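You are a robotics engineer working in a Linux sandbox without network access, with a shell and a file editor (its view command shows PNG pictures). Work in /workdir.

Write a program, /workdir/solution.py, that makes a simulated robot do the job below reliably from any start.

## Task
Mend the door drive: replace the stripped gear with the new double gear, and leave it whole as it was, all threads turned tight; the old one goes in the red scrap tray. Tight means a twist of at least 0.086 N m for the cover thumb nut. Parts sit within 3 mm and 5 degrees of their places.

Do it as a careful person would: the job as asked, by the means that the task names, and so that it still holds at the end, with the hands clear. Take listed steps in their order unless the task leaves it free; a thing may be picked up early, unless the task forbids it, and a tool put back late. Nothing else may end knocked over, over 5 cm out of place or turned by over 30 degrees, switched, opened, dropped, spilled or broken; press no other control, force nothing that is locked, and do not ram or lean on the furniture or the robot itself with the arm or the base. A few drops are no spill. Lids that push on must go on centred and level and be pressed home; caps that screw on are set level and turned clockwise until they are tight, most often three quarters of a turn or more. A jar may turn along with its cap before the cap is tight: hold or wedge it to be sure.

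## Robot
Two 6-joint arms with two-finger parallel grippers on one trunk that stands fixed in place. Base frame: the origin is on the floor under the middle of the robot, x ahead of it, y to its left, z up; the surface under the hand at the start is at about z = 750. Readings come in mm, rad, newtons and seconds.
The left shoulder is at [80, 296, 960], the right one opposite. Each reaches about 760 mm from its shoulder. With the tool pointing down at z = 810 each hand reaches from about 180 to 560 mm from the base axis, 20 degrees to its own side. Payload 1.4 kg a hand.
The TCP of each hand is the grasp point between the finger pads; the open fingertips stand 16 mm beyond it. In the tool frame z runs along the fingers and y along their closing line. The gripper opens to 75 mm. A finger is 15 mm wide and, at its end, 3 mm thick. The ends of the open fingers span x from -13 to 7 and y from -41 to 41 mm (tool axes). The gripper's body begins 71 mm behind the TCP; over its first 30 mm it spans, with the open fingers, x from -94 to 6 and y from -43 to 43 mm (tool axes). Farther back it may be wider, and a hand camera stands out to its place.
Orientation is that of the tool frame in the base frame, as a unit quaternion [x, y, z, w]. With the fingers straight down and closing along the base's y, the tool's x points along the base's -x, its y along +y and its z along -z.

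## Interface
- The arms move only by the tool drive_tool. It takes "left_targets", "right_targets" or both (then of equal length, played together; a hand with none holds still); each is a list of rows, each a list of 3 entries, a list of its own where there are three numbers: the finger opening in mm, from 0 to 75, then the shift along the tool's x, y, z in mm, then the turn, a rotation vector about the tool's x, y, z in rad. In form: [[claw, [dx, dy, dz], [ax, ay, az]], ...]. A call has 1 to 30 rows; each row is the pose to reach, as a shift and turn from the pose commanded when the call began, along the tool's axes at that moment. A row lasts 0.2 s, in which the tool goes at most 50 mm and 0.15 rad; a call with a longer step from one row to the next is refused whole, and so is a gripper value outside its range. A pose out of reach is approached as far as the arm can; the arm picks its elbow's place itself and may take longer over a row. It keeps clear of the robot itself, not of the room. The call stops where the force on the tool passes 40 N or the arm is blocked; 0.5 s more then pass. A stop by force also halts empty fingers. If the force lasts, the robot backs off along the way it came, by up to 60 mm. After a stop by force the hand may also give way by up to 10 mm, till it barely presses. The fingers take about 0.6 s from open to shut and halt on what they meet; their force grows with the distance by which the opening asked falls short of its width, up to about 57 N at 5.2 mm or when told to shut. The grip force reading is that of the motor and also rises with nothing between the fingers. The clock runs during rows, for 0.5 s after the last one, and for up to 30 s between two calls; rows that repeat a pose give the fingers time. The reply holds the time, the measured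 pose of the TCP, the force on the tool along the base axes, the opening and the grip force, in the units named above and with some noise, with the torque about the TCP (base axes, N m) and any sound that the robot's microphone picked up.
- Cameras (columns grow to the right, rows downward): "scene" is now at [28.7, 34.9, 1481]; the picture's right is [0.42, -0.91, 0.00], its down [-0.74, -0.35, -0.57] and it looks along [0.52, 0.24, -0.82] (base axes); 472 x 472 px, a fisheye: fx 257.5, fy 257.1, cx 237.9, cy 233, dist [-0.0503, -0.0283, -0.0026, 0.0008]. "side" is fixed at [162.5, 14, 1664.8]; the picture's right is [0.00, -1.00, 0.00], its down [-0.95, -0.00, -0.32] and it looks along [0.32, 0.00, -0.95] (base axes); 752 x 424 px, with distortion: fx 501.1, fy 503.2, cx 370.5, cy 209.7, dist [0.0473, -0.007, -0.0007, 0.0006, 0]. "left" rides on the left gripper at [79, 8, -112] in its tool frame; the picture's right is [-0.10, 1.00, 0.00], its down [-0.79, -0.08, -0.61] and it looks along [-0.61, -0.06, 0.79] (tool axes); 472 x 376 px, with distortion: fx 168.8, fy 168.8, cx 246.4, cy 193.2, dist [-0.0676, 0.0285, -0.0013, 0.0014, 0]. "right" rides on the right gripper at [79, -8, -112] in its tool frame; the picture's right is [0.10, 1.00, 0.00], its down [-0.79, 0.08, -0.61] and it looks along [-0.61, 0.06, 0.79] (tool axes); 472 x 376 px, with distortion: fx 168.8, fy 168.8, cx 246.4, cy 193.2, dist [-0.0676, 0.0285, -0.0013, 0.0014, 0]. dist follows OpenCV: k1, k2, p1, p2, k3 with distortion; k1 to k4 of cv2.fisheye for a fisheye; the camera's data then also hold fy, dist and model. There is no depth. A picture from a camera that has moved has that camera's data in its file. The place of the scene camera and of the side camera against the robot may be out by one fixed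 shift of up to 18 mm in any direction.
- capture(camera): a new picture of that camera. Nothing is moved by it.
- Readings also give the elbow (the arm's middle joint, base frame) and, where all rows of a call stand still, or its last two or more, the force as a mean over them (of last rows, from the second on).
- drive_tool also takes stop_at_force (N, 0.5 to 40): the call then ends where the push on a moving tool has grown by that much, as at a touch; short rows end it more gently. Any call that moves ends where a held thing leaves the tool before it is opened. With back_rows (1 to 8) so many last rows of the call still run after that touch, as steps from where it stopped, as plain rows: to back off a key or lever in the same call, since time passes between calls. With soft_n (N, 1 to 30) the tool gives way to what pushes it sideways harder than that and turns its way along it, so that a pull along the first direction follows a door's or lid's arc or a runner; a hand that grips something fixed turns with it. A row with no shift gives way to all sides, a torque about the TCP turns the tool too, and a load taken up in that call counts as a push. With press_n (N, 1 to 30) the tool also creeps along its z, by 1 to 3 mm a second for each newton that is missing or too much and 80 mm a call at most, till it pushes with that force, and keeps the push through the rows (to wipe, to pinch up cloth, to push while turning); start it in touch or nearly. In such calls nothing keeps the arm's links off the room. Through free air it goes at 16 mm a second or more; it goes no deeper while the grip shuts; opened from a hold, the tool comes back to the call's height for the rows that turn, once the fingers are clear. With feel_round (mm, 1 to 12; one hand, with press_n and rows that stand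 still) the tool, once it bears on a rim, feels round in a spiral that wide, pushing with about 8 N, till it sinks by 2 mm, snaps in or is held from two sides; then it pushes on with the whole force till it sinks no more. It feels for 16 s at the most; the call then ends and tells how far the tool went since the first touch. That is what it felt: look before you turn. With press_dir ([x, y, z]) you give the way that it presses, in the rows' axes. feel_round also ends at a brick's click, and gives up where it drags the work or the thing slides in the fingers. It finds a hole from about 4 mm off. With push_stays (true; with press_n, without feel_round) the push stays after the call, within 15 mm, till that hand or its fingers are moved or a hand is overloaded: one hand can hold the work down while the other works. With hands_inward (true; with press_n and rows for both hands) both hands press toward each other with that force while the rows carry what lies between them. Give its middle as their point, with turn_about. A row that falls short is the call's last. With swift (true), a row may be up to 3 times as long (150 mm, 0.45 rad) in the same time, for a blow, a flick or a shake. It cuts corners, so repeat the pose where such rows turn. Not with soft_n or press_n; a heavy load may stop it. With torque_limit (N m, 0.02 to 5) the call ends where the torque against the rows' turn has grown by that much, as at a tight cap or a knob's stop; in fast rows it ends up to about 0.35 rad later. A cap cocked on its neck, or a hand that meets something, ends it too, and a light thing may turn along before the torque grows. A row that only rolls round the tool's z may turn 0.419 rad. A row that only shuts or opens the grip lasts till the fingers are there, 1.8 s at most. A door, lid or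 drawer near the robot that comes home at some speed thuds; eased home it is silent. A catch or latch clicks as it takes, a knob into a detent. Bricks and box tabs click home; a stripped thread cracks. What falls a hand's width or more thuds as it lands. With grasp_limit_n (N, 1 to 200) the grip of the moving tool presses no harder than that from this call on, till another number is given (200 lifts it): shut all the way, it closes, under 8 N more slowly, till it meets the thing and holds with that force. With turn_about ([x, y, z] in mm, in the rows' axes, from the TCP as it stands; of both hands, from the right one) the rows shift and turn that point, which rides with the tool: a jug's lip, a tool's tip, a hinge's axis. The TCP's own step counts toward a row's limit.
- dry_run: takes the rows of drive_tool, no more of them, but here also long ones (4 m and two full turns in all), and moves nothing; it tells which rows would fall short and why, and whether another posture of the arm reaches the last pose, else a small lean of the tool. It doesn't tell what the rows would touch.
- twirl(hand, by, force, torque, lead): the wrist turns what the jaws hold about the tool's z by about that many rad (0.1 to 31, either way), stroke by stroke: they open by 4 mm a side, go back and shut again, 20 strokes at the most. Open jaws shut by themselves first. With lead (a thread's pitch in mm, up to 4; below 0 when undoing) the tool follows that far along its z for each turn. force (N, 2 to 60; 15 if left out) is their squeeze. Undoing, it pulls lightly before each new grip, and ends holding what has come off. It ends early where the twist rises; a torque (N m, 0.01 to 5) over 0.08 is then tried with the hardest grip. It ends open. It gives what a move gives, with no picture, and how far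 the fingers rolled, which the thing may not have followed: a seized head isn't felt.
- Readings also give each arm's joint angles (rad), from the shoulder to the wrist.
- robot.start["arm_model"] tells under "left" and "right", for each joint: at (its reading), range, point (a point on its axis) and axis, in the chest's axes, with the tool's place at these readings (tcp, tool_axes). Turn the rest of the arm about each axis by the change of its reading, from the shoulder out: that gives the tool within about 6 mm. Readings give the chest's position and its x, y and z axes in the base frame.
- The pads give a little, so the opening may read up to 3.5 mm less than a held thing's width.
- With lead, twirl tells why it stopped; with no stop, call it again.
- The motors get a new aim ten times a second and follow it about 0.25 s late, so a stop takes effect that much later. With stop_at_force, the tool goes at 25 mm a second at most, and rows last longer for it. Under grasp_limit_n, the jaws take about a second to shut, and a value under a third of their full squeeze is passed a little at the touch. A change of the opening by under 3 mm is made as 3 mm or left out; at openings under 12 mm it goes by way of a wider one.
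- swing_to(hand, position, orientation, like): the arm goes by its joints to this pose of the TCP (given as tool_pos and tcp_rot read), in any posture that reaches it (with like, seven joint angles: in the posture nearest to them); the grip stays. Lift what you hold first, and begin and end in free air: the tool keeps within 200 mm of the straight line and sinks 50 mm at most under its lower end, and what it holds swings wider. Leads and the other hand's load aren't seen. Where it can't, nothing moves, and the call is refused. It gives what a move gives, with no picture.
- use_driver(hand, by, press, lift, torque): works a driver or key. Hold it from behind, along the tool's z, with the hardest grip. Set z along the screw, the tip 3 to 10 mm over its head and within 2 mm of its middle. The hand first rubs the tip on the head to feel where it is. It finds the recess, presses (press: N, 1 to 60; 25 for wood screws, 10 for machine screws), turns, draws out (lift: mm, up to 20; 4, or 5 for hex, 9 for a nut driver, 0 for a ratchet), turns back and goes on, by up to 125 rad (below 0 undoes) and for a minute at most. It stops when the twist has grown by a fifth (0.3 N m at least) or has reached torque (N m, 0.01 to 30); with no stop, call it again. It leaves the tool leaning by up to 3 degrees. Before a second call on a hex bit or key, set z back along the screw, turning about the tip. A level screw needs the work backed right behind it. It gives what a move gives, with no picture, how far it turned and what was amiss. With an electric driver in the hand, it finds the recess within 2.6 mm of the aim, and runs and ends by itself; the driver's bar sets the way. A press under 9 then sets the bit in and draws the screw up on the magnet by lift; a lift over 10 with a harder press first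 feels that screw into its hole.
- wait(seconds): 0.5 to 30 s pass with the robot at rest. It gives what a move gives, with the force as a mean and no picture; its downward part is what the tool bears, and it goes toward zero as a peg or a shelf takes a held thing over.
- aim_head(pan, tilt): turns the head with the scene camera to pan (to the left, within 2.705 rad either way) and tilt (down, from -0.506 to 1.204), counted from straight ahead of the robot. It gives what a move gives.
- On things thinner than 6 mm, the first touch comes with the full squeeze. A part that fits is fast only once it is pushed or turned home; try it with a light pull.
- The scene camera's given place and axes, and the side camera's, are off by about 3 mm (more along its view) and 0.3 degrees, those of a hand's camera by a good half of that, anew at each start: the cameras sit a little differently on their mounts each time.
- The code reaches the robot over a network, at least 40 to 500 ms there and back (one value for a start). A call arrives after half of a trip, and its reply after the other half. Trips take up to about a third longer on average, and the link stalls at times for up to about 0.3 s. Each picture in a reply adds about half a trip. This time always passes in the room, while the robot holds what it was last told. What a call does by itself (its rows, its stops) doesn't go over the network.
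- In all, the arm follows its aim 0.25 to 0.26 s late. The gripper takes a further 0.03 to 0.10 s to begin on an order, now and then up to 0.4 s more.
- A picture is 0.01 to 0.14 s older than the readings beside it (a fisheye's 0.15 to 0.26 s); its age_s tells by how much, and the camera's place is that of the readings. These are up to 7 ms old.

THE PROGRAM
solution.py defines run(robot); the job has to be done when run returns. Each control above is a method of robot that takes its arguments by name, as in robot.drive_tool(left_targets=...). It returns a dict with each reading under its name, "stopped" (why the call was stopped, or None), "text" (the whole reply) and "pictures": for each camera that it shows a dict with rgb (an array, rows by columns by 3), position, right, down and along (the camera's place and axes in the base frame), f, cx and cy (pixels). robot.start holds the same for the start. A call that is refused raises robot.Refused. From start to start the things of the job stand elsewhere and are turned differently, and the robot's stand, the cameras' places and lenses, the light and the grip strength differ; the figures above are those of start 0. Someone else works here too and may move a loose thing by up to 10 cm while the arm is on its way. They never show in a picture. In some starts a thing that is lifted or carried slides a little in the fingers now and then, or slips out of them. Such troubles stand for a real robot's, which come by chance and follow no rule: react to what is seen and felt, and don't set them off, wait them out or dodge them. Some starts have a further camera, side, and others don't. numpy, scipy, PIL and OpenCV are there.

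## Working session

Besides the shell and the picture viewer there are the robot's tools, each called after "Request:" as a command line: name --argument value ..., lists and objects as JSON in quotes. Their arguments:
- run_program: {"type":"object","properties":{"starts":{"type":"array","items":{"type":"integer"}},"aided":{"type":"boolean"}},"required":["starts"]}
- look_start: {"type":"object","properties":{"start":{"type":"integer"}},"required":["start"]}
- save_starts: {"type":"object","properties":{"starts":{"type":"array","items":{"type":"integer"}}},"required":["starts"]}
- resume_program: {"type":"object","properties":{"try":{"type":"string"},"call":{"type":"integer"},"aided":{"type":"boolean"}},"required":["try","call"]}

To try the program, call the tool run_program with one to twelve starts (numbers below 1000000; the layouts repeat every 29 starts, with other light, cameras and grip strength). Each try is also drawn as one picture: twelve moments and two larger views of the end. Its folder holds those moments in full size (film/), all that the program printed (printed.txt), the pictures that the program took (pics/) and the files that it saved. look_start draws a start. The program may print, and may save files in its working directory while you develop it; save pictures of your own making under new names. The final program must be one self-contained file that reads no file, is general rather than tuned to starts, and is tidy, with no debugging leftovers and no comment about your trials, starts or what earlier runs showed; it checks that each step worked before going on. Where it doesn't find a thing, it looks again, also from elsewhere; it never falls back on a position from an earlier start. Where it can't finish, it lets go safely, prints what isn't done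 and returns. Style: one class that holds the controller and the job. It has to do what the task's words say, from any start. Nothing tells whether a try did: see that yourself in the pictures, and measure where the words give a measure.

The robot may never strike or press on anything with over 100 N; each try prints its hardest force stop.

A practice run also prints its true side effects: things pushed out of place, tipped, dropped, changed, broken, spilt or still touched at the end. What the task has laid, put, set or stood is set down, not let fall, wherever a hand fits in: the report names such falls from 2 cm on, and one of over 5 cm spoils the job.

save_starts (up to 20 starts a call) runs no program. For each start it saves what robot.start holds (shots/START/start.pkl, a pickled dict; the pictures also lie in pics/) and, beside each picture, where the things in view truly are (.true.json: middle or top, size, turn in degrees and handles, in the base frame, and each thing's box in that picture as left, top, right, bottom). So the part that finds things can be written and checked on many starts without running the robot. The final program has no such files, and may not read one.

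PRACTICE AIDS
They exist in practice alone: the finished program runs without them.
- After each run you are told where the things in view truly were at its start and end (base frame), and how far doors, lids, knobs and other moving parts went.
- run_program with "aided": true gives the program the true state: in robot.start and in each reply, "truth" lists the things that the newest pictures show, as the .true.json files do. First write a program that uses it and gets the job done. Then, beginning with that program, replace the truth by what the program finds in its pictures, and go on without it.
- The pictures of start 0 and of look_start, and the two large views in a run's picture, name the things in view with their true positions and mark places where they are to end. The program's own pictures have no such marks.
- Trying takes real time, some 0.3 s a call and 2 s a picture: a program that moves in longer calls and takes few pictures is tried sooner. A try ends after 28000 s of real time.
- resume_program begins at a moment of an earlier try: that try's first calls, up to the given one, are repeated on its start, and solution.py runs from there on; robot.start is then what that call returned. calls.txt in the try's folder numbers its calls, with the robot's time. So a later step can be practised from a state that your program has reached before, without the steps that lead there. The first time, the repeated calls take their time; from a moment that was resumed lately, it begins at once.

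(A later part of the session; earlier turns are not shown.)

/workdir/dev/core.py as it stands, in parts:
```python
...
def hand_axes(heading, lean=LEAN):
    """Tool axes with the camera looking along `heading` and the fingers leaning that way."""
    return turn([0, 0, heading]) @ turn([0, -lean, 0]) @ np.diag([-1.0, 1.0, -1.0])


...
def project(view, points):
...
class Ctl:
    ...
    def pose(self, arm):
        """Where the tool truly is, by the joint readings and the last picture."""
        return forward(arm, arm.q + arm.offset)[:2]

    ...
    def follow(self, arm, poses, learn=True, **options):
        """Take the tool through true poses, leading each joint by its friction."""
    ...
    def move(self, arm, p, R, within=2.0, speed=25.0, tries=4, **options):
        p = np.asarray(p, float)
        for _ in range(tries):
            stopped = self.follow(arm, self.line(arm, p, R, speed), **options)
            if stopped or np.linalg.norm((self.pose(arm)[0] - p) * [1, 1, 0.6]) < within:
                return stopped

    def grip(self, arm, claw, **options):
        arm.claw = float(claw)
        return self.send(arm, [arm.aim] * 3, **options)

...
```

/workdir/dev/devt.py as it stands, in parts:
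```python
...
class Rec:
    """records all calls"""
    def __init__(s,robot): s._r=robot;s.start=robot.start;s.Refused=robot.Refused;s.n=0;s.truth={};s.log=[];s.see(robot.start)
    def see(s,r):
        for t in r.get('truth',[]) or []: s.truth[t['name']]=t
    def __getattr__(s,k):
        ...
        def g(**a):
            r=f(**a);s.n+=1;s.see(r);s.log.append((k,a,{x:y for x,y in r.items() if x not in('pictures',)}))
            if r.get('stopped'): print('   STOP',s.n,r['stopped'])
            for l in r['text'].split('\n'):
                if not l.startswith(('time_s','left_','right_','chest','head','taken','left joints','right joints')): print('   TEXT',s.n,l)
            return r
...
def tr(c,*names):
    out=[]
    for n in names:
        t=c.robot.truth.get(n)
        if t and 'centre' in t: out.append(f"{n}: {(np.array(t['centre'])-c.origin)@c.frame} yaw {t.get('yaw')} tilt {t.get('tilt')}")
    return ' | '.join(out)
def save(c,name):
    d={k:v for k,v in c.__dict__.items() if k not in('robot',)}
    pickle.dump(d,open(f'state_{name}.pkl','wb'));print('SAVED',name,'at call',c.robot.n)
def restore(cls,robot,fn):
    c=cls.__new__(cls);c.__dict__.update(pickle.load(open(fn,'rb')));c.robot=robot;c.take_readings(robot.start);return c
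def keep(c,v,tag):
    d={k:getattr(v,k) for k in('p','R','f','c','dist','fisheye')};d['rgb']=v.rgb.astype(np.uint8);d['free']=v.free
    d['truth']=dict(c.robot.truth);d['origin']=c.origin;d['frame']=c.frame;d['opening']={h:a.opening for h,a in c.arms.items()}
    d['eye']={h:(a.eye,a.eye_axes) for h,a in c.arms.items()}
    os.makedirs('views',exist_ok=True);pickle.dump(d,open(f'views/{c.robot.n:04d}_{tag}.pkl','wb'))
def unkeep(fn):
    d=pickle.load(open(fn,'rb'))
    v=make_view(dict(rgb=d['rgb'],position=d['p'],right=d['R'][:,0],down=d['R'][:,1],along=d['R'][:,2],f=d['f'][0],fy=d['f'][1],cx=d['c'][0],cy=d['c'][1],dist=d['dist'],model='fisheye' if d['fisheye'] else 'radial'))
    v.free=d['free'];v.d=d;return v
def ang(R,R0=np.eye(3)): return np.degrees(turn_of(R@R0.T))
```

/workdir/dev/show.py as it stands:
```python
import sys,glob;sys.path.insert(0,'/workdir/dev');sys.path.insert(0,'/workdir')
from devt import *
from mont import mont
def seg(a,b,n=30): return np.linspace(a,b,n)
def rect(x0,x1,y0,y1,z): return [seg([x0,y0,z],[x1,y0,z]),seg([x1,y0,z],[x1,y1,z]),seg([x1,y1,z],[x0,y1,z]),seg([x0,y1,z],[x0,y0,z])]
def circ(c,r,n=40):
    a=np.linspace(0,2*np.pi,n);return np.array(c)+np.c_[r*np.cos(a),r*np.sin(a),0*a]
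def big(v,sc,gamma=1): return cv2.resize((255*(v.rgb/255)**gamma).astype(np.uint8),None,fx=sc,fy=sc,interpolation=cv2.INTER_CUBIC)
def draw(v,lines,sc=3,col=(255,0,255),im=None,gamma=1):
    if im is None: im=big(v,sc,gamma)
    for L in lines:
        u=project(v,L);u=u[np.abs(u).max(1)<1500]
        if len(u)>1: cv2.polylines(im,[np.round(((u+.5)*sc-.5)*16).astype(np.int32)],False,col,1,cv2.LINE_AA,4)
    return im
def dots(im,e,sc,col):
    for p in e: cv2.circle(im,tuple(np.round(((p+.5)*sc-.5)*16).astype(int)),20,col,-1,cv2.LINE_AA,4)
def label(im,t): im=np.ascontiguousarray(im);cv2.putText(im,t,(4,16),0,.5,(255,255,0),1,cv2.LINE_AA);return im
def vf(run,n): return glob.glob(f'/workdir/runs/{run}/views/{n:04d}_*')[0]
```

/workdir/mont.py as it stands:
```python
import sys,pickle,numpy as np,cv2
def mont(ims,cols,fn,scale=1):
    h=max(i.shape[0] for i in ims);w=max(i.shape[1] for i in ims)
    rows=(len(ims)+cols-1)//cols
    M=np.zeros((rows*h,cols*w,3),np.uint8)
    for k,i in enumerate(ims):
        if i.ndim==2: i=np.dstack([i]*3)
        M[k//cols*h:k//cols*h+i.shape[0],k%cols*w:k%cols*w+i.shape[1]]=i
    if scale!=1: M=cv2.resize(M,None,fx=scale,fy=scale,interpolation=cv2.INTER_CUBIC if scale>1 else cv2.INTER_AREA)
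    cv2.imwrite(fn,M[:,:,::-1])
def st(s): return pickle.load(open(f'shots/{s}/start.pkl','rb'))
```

```bash
cd /workdir; python - <<'EOF'
import re
s=open('dev/devt.py').read()
s=s.replace("r=f(**a);s.n+=1;s.see(r);","t0=time.time();r=f(**a);s.n+=1;s.see(r);s.times.append((s.n,k,round(time.time()-t0,1),r.get('time_s')));open('times.txt','a').write(str(s.times[-1])+'\\n');")
s=s.replace("s.log=[];","s.log=[];s.times=[];")
open('dev/devt.py','w').write(s)
EOF
cat > solution.py <<'EOF'
import sys;sys.path.insert(0,'/workdir/dev')
from devt import *
def run(robot):
    robot=Rec(robot);c=restore(Ctl,robot,'/workdir/runs/007_start3/state_off.pkl');L=c.arms['left'];Rr=c.arms['right']
    t0=time.time()
    def T(n): return (np.array(robot.truth[n]['centre'])-c.origin)@c.frame
    def look(tag,*names,**k):
        a=c.pose(L);v=c.look(L,**k);b=c.pose(L);keep(c,v,tag)
        print(robot.n,'%.0f'%(time.time()-t0),tag,'at',b[0],'surprise',b[0]-a[0],ang(b[1],a[1]),'share %.2f'%v.share,'open',L.opening,tr(c,*names));return v
    lean=np.radians(12)
    base=L.points[0];rad=np.arctan2(-base[1],-base[0])
    G=np.array([-2,0,10.])
    def at(N,h=0,lean=lean,G=G): R=hand_axes(h,lean);return np.array(N,float)-R@G,R
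    p,R=c.pose(L);c.move(L,p+[0,0,25],R,within=4,speed=10)
    look('nutup','cover thumb nut')
    c.move(L,*at([-120,-40,100]),within=4);look('carry','cover thumb nut')
    c.move(L,*at([-150,-60,25]),within=3);look('over','cover thumb nut')
    p,R=c.pose(L);z=T('cover thumb nut')[2]
    c.move(L,p-[0,0,z-6.5],R,speed=5,tries=1);print('down',c.pose(L)[0],tr(c,'cover thumb nut'),c.reply['left_contact_force'])
    c.grip(L,45);p,R=c.pose(L);c.move(L,p+[0,0,40],R,within=5);look('left','cover thumb nut')
    save(c,'nutdown')
    c.move(L,*at([-60,0,120]),within=5);c.grip(L,75)
    c.move(L,*at([0,0,92]),within=2);look('abovecover','drive cover')
    c.move(L,*at([0,0,80]),within=1.5);look('abovecover','drive cover')
    c.move(L,*at([0,0,52]),within=2,speed=6,tries=1);look('atcover','drive cover')
    c.grip(L,0,grasp_limit_n=20);look('gripcover','drive cover')
    p,R=c.pose(L);c.follow(L,[(p+[0,0,d],R) for d in np.arange(4,60,4)]);look('coverup','drive cover')
    c.covered=False
    c.move(L,*at([0,-105,110]),within=4);c.move(L,*at([0,-105,35]),within=3);look('coverover','drive cover')
    p,R=c.pose(L);z=T('drive cover')[2]
    c.move(L,p-[0,0,z-17],R,speed=5,tries=1);print('down',c.pose(L)[0],tr(c,'drive cover'),c.reply['left_contact_force'])
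    c.grip(L,75);p,R=c.pose(L);c.move(L,p+[0,0,70],R,within=5);look('leftcover','drive cover')
    save(c,'coverdown')
    for N,h,le in (([-30,0,110],0,12),([0,0,95],0,12),([-30,0,85],0,12),([-60,0,70],0,12),([-30,-20,90],.9,12),([0,-20,90],1.4,12),([-30,10,90],-.8,12),([-70,0,70],0,35)):
        try:
            c.move(L,*at(N,h,np.radians(le)),within=5);look('in')
        except RuntimeError as e: print(e)
    c.move(L,*at([-60,0,110]),within=5);look('in')
    r=robot.capture(camera='scene')
    for t in robot.truth.values(): print(t)
    save(c,'seen')
EOF
```

```text
(no output)
```

Request:
resume_program --try "007_start3" --call 194 --aided true

```text
start 3: the program ran to its end; ended at 458 s after 52 calls; force stops 0; side effects: none; picture: runs/009_start3/film.png
truly, at the start (base frame, mm): double gear middle [433.0, 180.0, 770.0], turned -63.0 degrees; drive cover middle [465.0, 40.0, 808.0], turned -90.0 degrees; cover thumb nut middle [465.0, 40.0, 831.0], turned -90.0 degrees; red scrap tray top [497.0, -165.0, 762.0], turned -90.0 degrees; door drive middle [465.0, 40.0, 796.0], turned -90.0 degrees; drive board middle [435.0, 40.0, 754.0], turned -90.0 degrees; scrap tray middle [497.0, -165.0, 767.0], turned -90.0 degrees; drive leaflet middle [690.0, 20.0, 886.0], turned -90.0 degrees
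truly, at the end (base frame, mm): double gear middle [446.0, 177.0, 770.0], turned -69.0 degrees; output gear middle [464.0, 39.0, 810.0], turned -90.0 degrees; drive cover middle [356.0, 48.0, 775.0], turned -90.0 degrees; cover thumb nut middle [405.0, 188.0, 764.0], turned -165.0 degrees; stripped gear middle [464.0, 64.0, 806.0], turned -90.0 degrees; red scrap tray top [497.0, -165.0, 762.0], turned -90.0 degrees; door drive middle [464.0, 39.0, 796.0], turned -90.0 degrees; drive board middle [435.0, 40.0, 754.0], turned -90.0 degrees; drive leaflet middle [690.0, 20.0, 886.0], turned -90.0 degrees; scrap tray middle [497.0, -165.0, 767.0], turned -90.0 degrees; craft mat middle [800.0, 0.0, 751.0], turned -90.0 degrees; polish tin lid middle [700.0, 405.0, 766.0], turned -90.0 degrees; polish tin middle [700.0, 405.0, 759.0], turned -90.0 degrees; tester switch middle [617.0, 504.0, 777.0], slid to 0.0 (shut 0.0, open 12.0)
truly, parts that move: tester switch slides from 0 (shut) to 12 (open) mm: 0 at the start, 0 to 0 on the way, 0 at the end; battery lid turns from 0 (shut) to 115 (open) degrees: -0 at the start, -0 to -0 on the way, -0 at the end
e', 'centre': [464.0, 39.0, 796.0], 'size': [172.0, 84.0, 76.0], 'yaw': -90.0, 'tilt': 0, 'foot_top_z': [758.0, 834.0]}
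{'name': 'drive board', 'centre': [435.0, 40.0, 754.0], 'size': [600.0, 256.0, 8.0], 'yaw': -90.0, 'tilt': 0, 'foot_top_z': [750.0, 758.0]}
{'name': 'drive leaflet', 'centre': [690.0, 20.0, 886.0], 'size': [420.0, 193.0, 265.0], 'yaw': -90.0, 'tilt': 0, 'foot_top_z': [753.0, 1018.0]}
{'name': 'scrap tray', 'centre': [497.0, -165.0, 767.0], 'size': [96.0, 86.0, 18.0], 'yaw': -90.0, 'tilt': 0, 'foot_top_z': [758.0, 776.0]}
{'name': 'craft mat', 'centre': [800.0, 0.0, 751.0], 'size': [600.0, 450.0, 3.0], 'yaw': -90.0, 'tilt': 0, 'foot_top_z': [750.0, 753.0]}
{'name': 'circuit board', 'centre': [765.0, -247.0, 755.0], 'size': [17.0, 20.0, 4.0], 'yaw': -98.0, 'tilt': 0, 'foot_top_z': [753.0, 757.0]}
{'name': 'polish tin lid', 'centre': [700.0, 405.0, 766.0], 'size': [64.0, 64.0, 8.0], 'yaw': -90.0, 'tilt': 0, 'foot_top_z': [762.0, 770.0]}
{'name': 'polish tin', 'centre': [700.0, 405.0, 759.0], 'size': [60.0, 60.0, 18.0], 'yaw': -90.0, 'tilt': 0, 'foot_top_z': [750.0, 768.0]}
{'name': 'board plug', 'centre': [797.0, -244.0, 756.0], 'size': [6.0, 5.0, 14.0], 'yaw': -90.0, 'tilt': 89, 'foot_top_z': [753.0, 758.0]}
{'name': 'console board', 'centre': [610.0, 45.0, 435.0], 'size': [600.0, 256.0, 30.0], 'yaw': -90.0, 'tilt': 0, 'foot_top_z': [420.0, 450.0]}
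{'name': 'tester switch', 'centre': [617.0, 504.0, 777.0], 'handles': [[617.0, 504.0, 778.0]], 'moves': 'slides', 'axis': [0.0, -1.0, 0.0], 'now': 0.0, 'shut_open': [0.0, 12.0]}
{'name': 'lamp tester', 'centre': [634.0, 520.0, 764.0], 'size': [92.0, 73.0, 28.0], 'yaw': -90.0, 'tilt': 0, 'foot_top_z': [750.0, 777.0]}
{'name': 'battery lid', 'centre': [627.0, 543.0, 773.0], 'handles': [[595.0, 543.0, 773.0]], 'moves': 'turns', 'axis': [0.0, 1.0, 0.0], 'pivot': [661.0, 520.0, 773.0], 'now': -0.0, 'shut_open': [0.0, 115.0]}
{'name': 'model console', 'centre': [909.0, 31.0, 760.0], 'size': [36.0, 22.0, 14.0], 'yaw': -64.0, 'tilt': 0, 'foot_top_z': [753.0, 767.0]}
{'name': 'output gear', 'centre': [464.0, 39.0, 810.0], 'size': [35.0, 35.0, 18.0], 'yaw': -90.0, 'tilt': 0, 'foot_top_z': [801.0, 819.0]}
{'name': 'stripped gear', 'centre': [464.0, 64.0, 806.0], 'size': [39.0, 39.0, 25.0], 'yaw': -90.0, 'tilt': 0, 'foot_top_z': [794.0, 819.0]}
{'name': 'console bracket', 'centre': [910.0, 70.0, 765.0], 'size': [21.0, 24.0, 24.0], 'yaw': -122.0, 'tilt': 0, 'foot_top_z': [753.0, 777.0]}
SAVED seen at call 52
```

```bash
cd /workdir; cat runs/009_start3/times.txt | tr '\n' ' '
```

```text
(1, 'drive_tool', 8.2, 392.8) (2, 'capture', 1.0, None) (3, 'drive_tool', 19.6, 398.4) (4, 'capture', 1.0, None) (5, 'drive_tool', 6.6, 400.3) (6, 'capture', 1.0, None) (7, 'drive_tool', 10.5, 402.5) (8, 'drive_tool', 12.2, 404.2) (9, 'drive_tool', 4.9, 405.6) (10, 'capture', 1.3, None) (11, 'drive_tool', 5.8, 408.1) (12, 'drive_tool', 3.3, 409.5) (13, 'drive_tool', 3.7, 411.1) (14, 'capture', 0.9, None) (15, 'drive_tool', 2.4, 412.2) (16, 'drive_tool', 2.4, 413.1) (17, 'drive_tool', 2.3, 414.1) (18, 'drive_tool', 2.4, 415.1) (19, 'capture', 0.9, None) (20, 'drive_tool', 5.5, 417.4) (21, 'capture',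 0.9, None) (22, 'drive_tool', 11.9, 419.9) (23, 'capture', 1.2, None) (24, 'drive_tool', 16.6, 423.6) (25, 'capture', 0.9, None) (26, 'drive_tool', 7.9, 425.9) (27, 'drive_tool', 6.6, 427.7) (28, 'capture', 1.4, None) (29, 'drive_tool', 6.6, 429.6) (30, 'drive_tool', 3.8, 431.0) (31, 'drive_tool', 3.4, 432.6) (32, 'capture', 0.9, None) (33, 'drive_tool', 4.2, 434.7) (34, 'capture', 0.9, None) (35, 'drive_tool', 2.8, 436.0) (36, 'capture', 0.9, None) (37, 'drive_tool', 2.7, 437.3) (38, 'capture', 0.9, None) (39, 'drive_tool', 2.9, 438.6) (40, 'capture', 0.9, None) (41, 'drive_tool', 7.5, 442.1) (42, 'capture', 0.9, None) (43, 'drive_tool', 4.6, 444.4) (44, 'capture', 0.9, None) (45, 'drive_tool', 14.6, 451.1) (46, 'drive_tool', 2.7, 452.1) (47, 'capture', 1.1, None) (48, 'drive_tool', 7.6, 455.7) (49, 'capture', 0.9, None) (50, 'drive_tool', 4.4, 457.8) (51, 'capture', 0.9, None) (52, 'capture', 1.2, None) 
```

```bash
cd /workdir; head -c 4500 runs/009_start3/printed.txt; ls runs/009_start3/views; python - <<'EOF'
import sys;sys.path.insert(0,'dev')
from show import *
fs=sorted(glob.glob('runs/009_start3/views/*_in.pkl'))
mont([label(big(unkeep(f),1.3,.8),f[-12:]) for f in fs],3,'v/a.png')
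EOF
```

```text
2 9 nutup at [  1.07  -6.66 110.01] surprise [ 1.14  0.32 -1.96] [-0.22 -0.14 -0.21] share 0.65 open 16.4 cover thumb nut: [ 1. -2. 99.] yaw -70.0 tilt 1
4 30 carry at [-126.62  -40.24  107.83] surprise [-3.48  0.95 -1.58] [-0.9  -0.06  0.05] share 0.78 open 16.4 cover thumb nut: [-120.  -41.   97.] yaw -161.0 tilt 1
6 38 over at [-153.64  -60.39   36.01] surprise [-0.33 -2.07  2.48] [ 0.51 -0.04 -0.06] share 0.80 open 16.4 cover thumb nut: [-147.  -60.   25.] yaw -161.0 tilt 1
down [-154.03  -59.76   22.13] cover thumb nut: [-147.  -60.   12.] yaw -161.0 tilt 1 [-1.1, -0.5, 5.6]
10 66 left at [-154.89  -60.91   58.6 ] surprise [-0.52 -0.27 -1.89] [ 0.02 -0.04  0.23] share 0.88 open 45.1 cover thumb nut: [-148.  -60.    6.] yaw -165.0 tilt 0
SAVED nutdown at call 10
14 80 abovecover at [ -3.18   3.02 104.06] surprise [0.36 3.68 2.31] [-0.32  0.13  0.01] share 0.80 open 74.9 drive cover: [ 1. -2. 50.] yaw -90.0 tilt 0
19 91 abovecover at [-4.3  -1.17 88.23] surprise [ 1.17 -1.65  0.16] [-0.05  0.2  -0.21] share 0.75 open 74.9 drive cover: [ 1. -2. 50.] yaw -90.0 tilt 0
21 97 atcover at [-3.53  0.02 62.67] surprise [-0.84 -0.91  0.84] [ 0.11  0.03 -0.06] share 0.80 open 74.9 drive cover: [ 1. -2. 50.] yaw -90.0 tilt 0
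23 110 gripcover at [-3.92 -1.07 58.19] surprise [ 0.11 -0.11 -0.54] [-0.    0.08 -0.02] share 0.81 open 53.5 drive cover: [ 1. -2. 50.] yaw -90.0 tilt 0
25 128 coverup at [ -4.15  -1.   113.83] surprise [0. 0. 0.] [0. 0. 0.] share 0.36 open 53.5 drive cover: [  2.  -1. 103.] yaw -90.0 tilt 0
28 144 coverover at [ -10.92 -104.13   40.03] surprise [-7.3   2.55 -2.93] [-4.92 -0.36  0.39] share 0.74 open 53.5 drive cover: [  -7. -109.   33.] yaw -90.0 tilt 0
down [ -10.77 -103.95   24.52] drive cover: [  -7. -109.   19.] yaw -90.0 tilt 0 [-0.5, -0.5, 0.9]
32 159 leftcover at [ -8.91 -94.59  89.61] surprise [ 1.62  8.55 -5.74] [-2.1  -0.02  0.15] share 0.62 open 74.5 drive cover: [  -8. -109.   17.] yaw -90.0 tilt 0
SAVED coverdown at call 32
34 164 in at [-18.57 -10.36 129.24] surprise [13.61 -9.54 10.89] [7.03 0.44 0.27] share 0.69 open 74.5 
36 168 in at [ -3.54   2.62 106.81] surprise [0.41 1.51 0.11] [ 0.28  0.04 -0.04] share 0.66 open 74.5 
38 171 in at [-34.07   1.87  92.15] surprise [ 0.03  2.25 -2.07] [-1.39  1.62 -0.8 ] share 0.60 open 74.5 
40 175 in at [-62.3   -2.9   80.54] surprise [ 0.95 -3.5  -0.16] [ 0.25 -0.14  0.1 ] share 0.73 open 74.5 
42 184 in at [-35.29 -26.73 103.39] surprise [-2.37 -4.35  1.13] [ 1.55 -1.59  0.43] share 0.93 open 74.5 
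44 189 in at [  1.9  -25.08  97.38] surprise [4.6  0.86 1.86] [0.06 0.24 0.27] share 0.89 open 74.5 
47 207 in at [-35.16  19.44  96.06] surprise [-2.32  6.99 -3.44] [-1.59 -0.06 -0.54] share 0.63 open 74.5 
49 216 in at [-80.39 -15.1   75.46] surprise [ -3.07 -14.68  -1.99] [-0.17 -0.33 -0.2 ] share 0.61 open 74.5 
51 221 in at [-64.9    6.63 119.73] surprise [0.01 7.23 1.21] [-0.   -0.07  0.55] share 0.62 open 74.5 
{'name': 'double gear', 'centre': [446.0, 177.0, 770.0], 'size': [39.0, 39.0, 25.0], 'yaw': -69.0, 'tilt': 0, 'foot_top_z': [758.0, 783.0]}
{'name': 'drive cover', 'centre': [356.0, 48.0, 775.0], 'size': [136.0, 54.0, 34.0], 'yaw': -90.0, 'tilt': 0, 'foot_top_z': [758.0, 792.0]}
{'name': 'cover thumb nut', 'centre': [405.0, 188.0, 764.0], 'size': [18.0, 17.0, 13.0], 'yaw': -165.0, 'tilt': 0, 'foot_top_z': [758.0, 771.0]}
{'name': 'red scrap tray', 'top': [497.0, -165.0, 762.0], 'size': [88.0, 78.0], 'yaw': -90.0}
{'name': 'door drive', 'centre': [464.0, 39.0, 796.0], 'size': [172.0, 84.0, 76.0], 'yaw': -90.0, 'tilt': 0, 'foot_top_z': [758.0, 834.0]}
{'name': 'drive board', 'centre': [435.0, 40.0, 754.0], 'size': [600.0, 256.0, 8.0], 'yaw': -90.0, 'tilt': 0, 'foot_top_z': [750.0, 758.0]}
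{'name': 'drive leaflet', 'centre': [690.0, 20.0, 886.0], 'size': [420.0, 193.0, 265.0], 'yaw': -90.0, 'tilt': 0, 'foot_top_z': [753.0, 1018.0]}
{'name': 'scrap tray', 'centre': [497.0, -165.0, 767.0], 'size': [96.0, 86.0, 18.0], 'yaw': -90.0, 'tilt': 0, 'foot_top_z': [758.0, 776.0]}
{'name': 'craft mat', 'centre': [800.0, 0.0, 751.0], 'size': [600.0, 450.0, 3.0], 'yaw': -90.0, 'tilt': 0, 'foot_top_z': [750.0, 753.0]}
{'name': 'circuit board', 'centre': [765.0, -247.0, 755.0], 'size': [17.0, 20.0, 4.0], 'yaw': -98.0, 'tilt': 0, 'foot_top_z': [753.0, 757.0]}
{'name': 'polish tin lid', 'centre': [700.0, 405.0, 766.0], 'size': [64.0, 64.0, 8.0], 'yaw': -90.0, 'tilt': 0, 'foot_top_z': [762.0, 770.0]}
{'name': 'polish tin', 'centre': [700.0, 405.0, 759.0], 'siz0002_nutup.pkl
0004_carry.pkl
0006_over.pkl
0010_left.pkl
0014_abovecover.pkl
0019_abovecover.pkl
0021_atcover.pkl
0023_gripcover.pkl
0025_coverup.pkl
0028_coverover.pkl
0032_leftcover.pkl
0034_in.pkl
0036_in.pkl
0038_in.pkl
0040_in.pkl
0042_in.pkl
0044_in.pkl
0047_in.pkl
0049_in.pkl
0051_in.pkl
```

View /workdir/v/a.png

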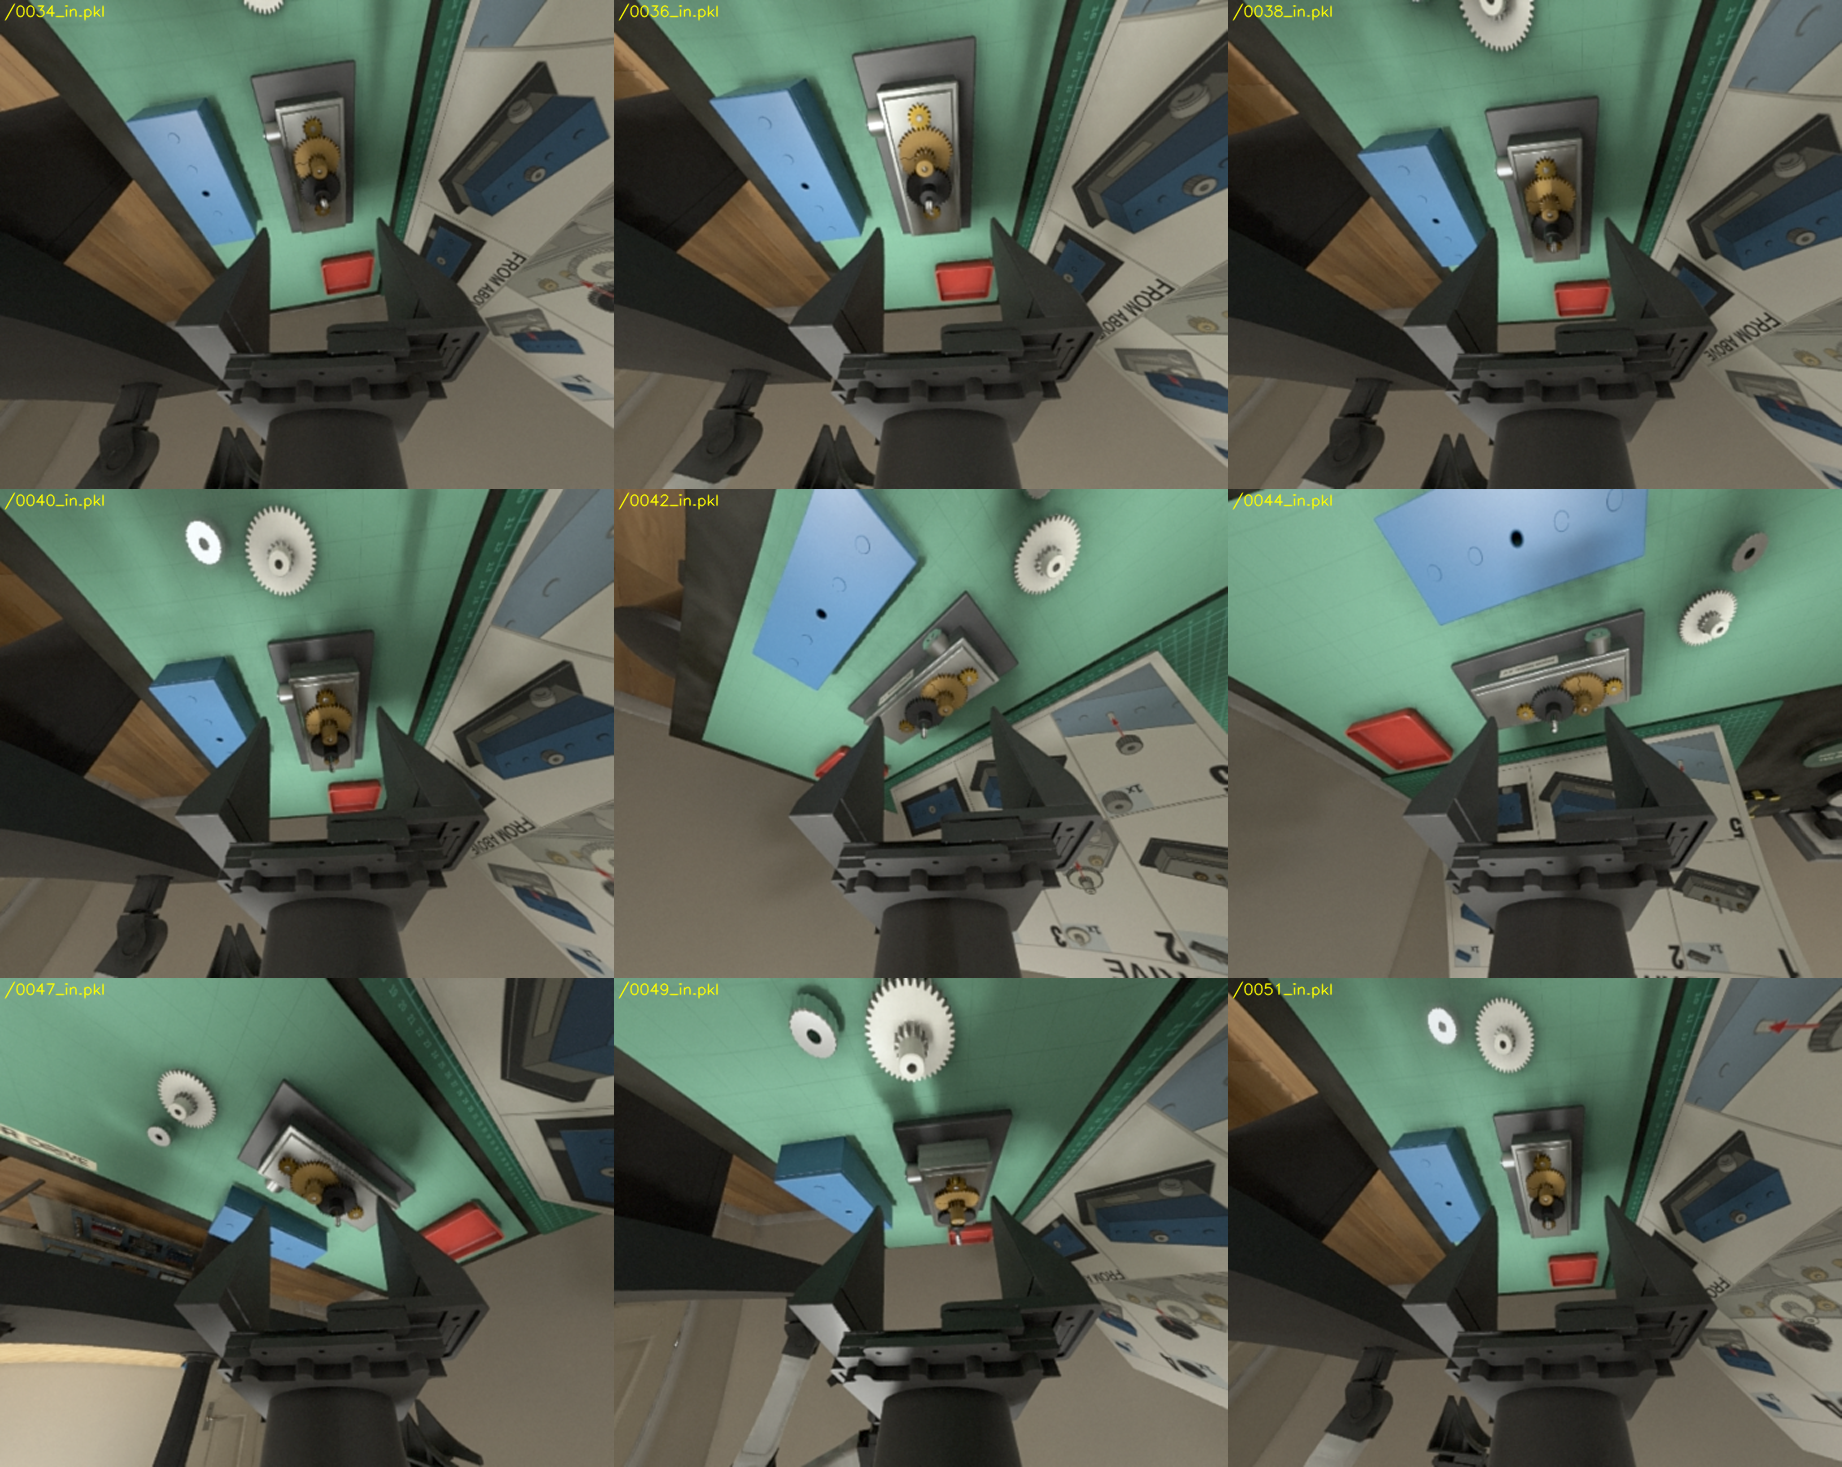

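```bash
cd /workdir; python - <<'EOF'
import sys;sys.path.insert(0,'dev')
from show import *
ims=[]
for n in (36,40,42,44,47,49):
    v=unkeep(vf('009_start3',n));u=project(v,[-15,0,45]).round().astype(int)
    im=big(v,6,.7)[max(0,u[1]-55)*6:(u[1]+50)*6,(u[0]-52)*6:(u[0]+52)*6]
    ims.append(label(im,str(n)))
mont(ims,3,'v/a.png')
EOF
```

```text
(no output)
```

View /workdir/v/a.png

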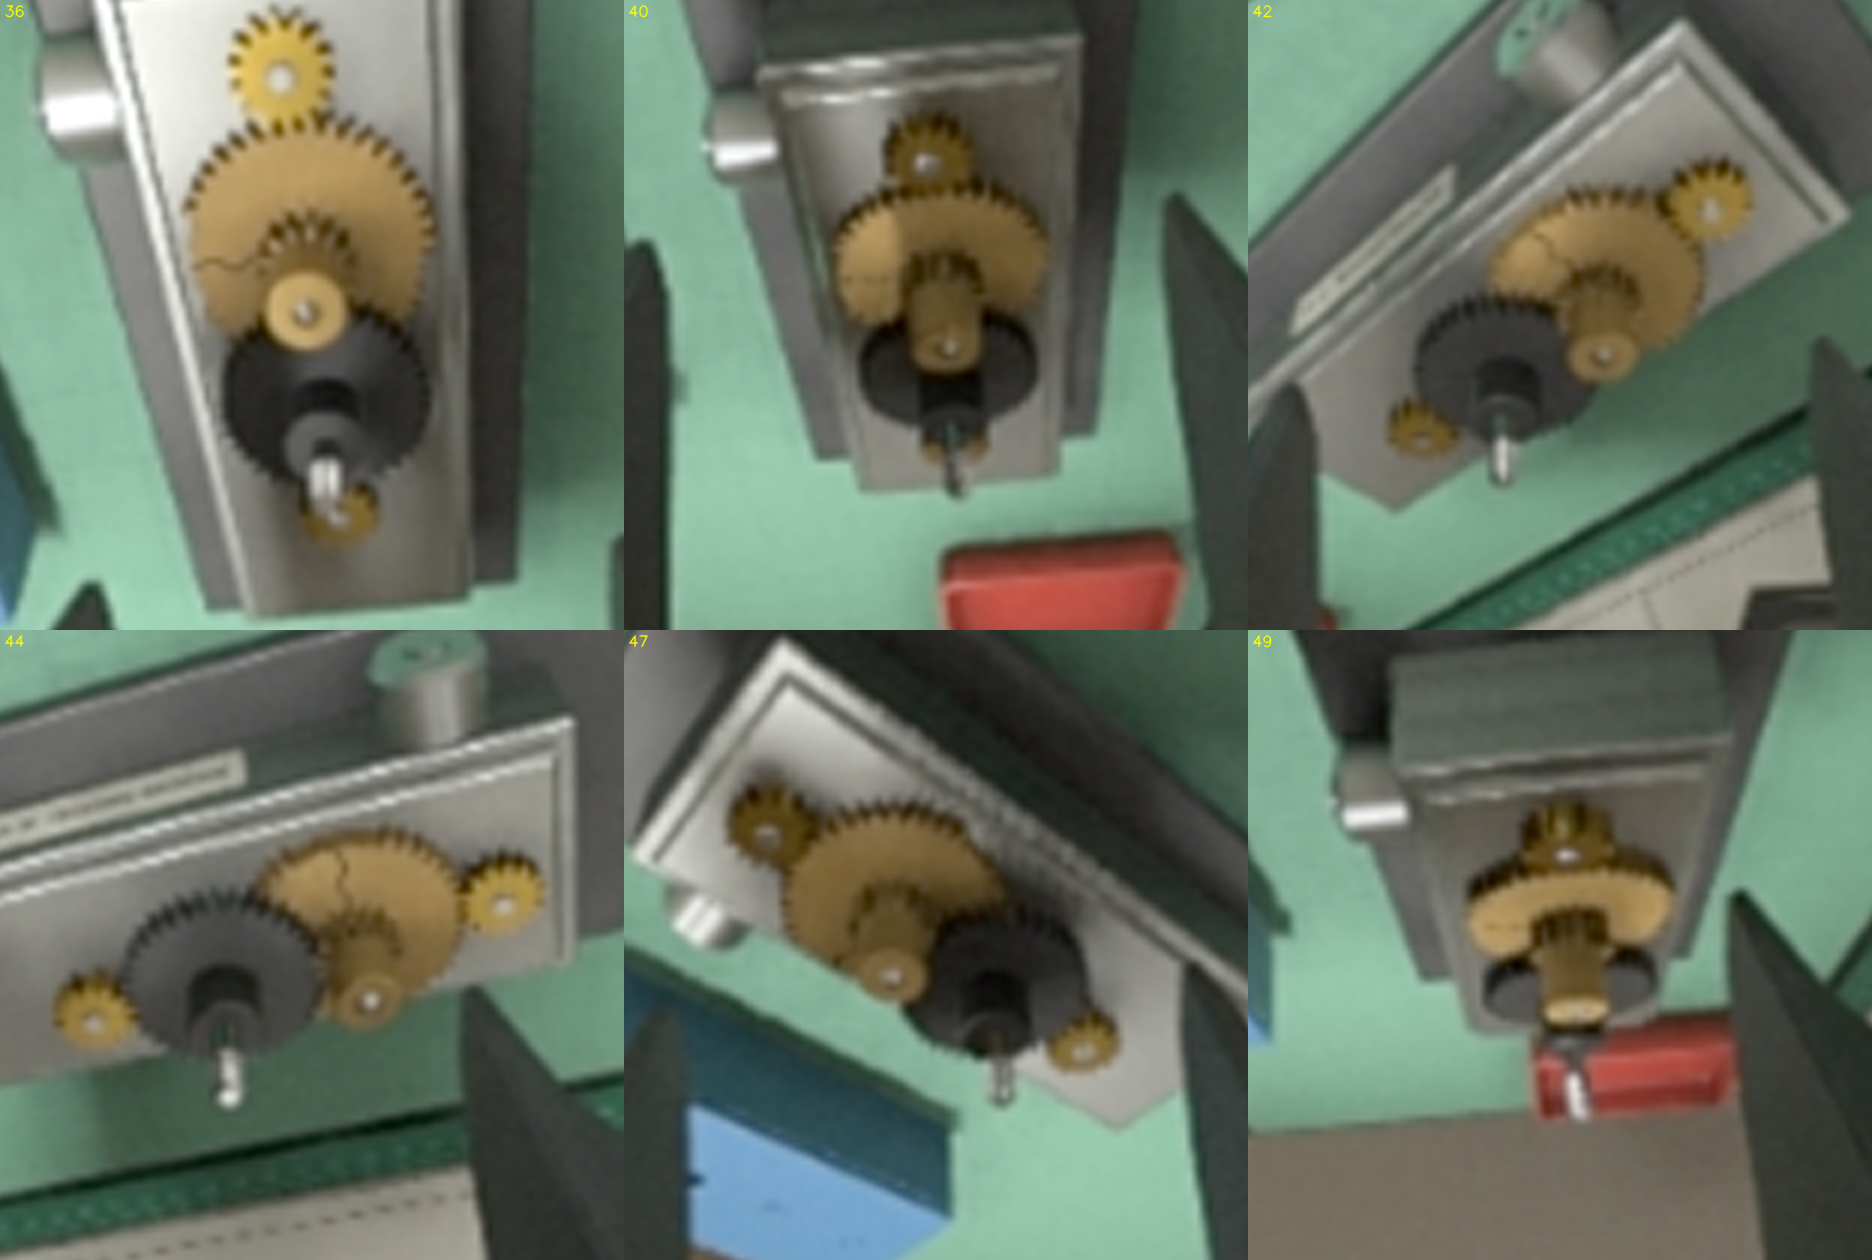

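```bash
cd /workdir; python - <<'EOF'
import sys;sys.path.insert(0,'dev')
from show import *
ims=[]
for n in (36,40,42,44,47,49):
    v=unkeep(vf('009_start3',n))
    im=draw(v,rect(-300,300,-158,98,0)+rect(-86,86,-42,42,3)+rect(-68,68,-27,27,33)+[circ([-25,0,61],6),circ([0,0,76],2.5)],sc=1.35,gamma=.8)
    ims.append(label(im,str(n)))
mont(ims,3,'v/a.png')
EOF
```

```text
(no output)
```

View /workdir/v/a.png

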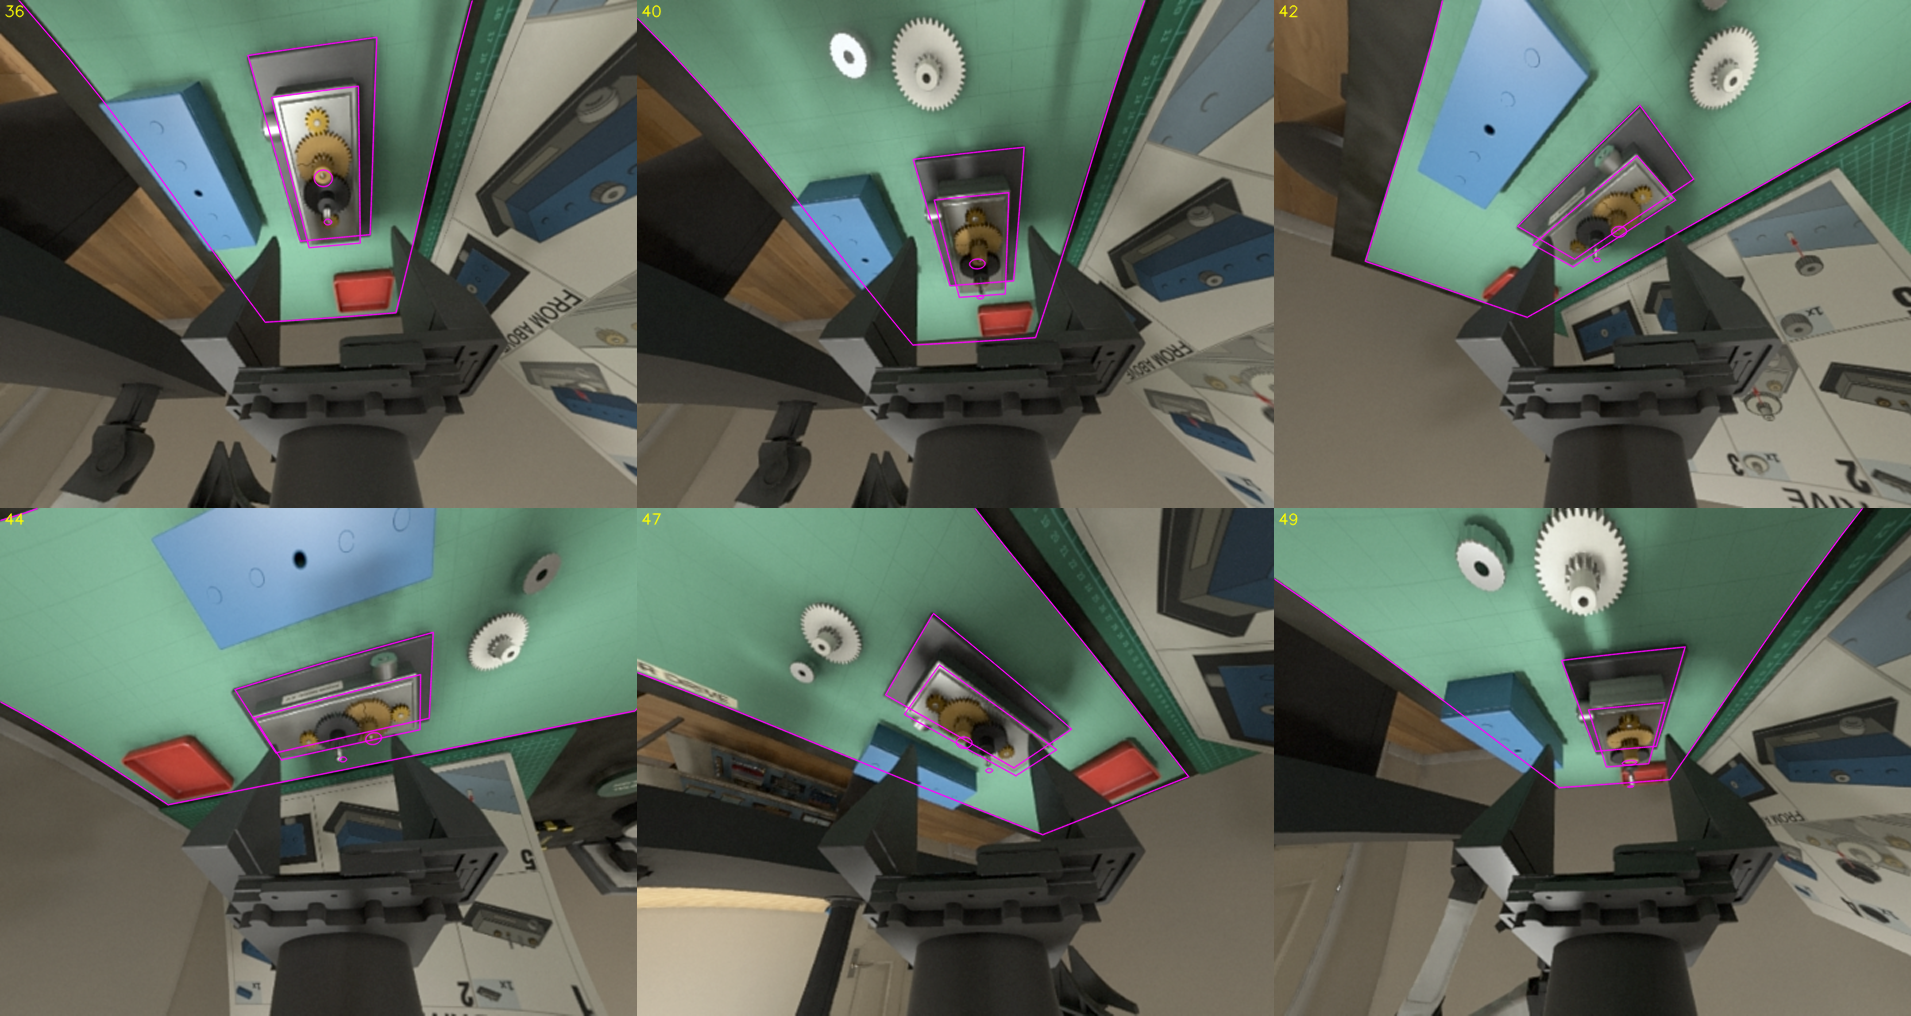

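```bash
cd /workdir; python - <<'EOF'
import sys;sys.path.insert(0,'dev')
from show import *
ims=[]
v=unkeep(vf('009_start3',36));ims.append(big(v,6,.7)[15*6:190*6,170*6:300*6])
v=unkeep(vf('009_start3',44));ims.append(big(v,6,.7)[70*6:200*6,160*6:335*6])
mont(ims,2,'v/a.png')
EOF
```

```text
(no output)
```

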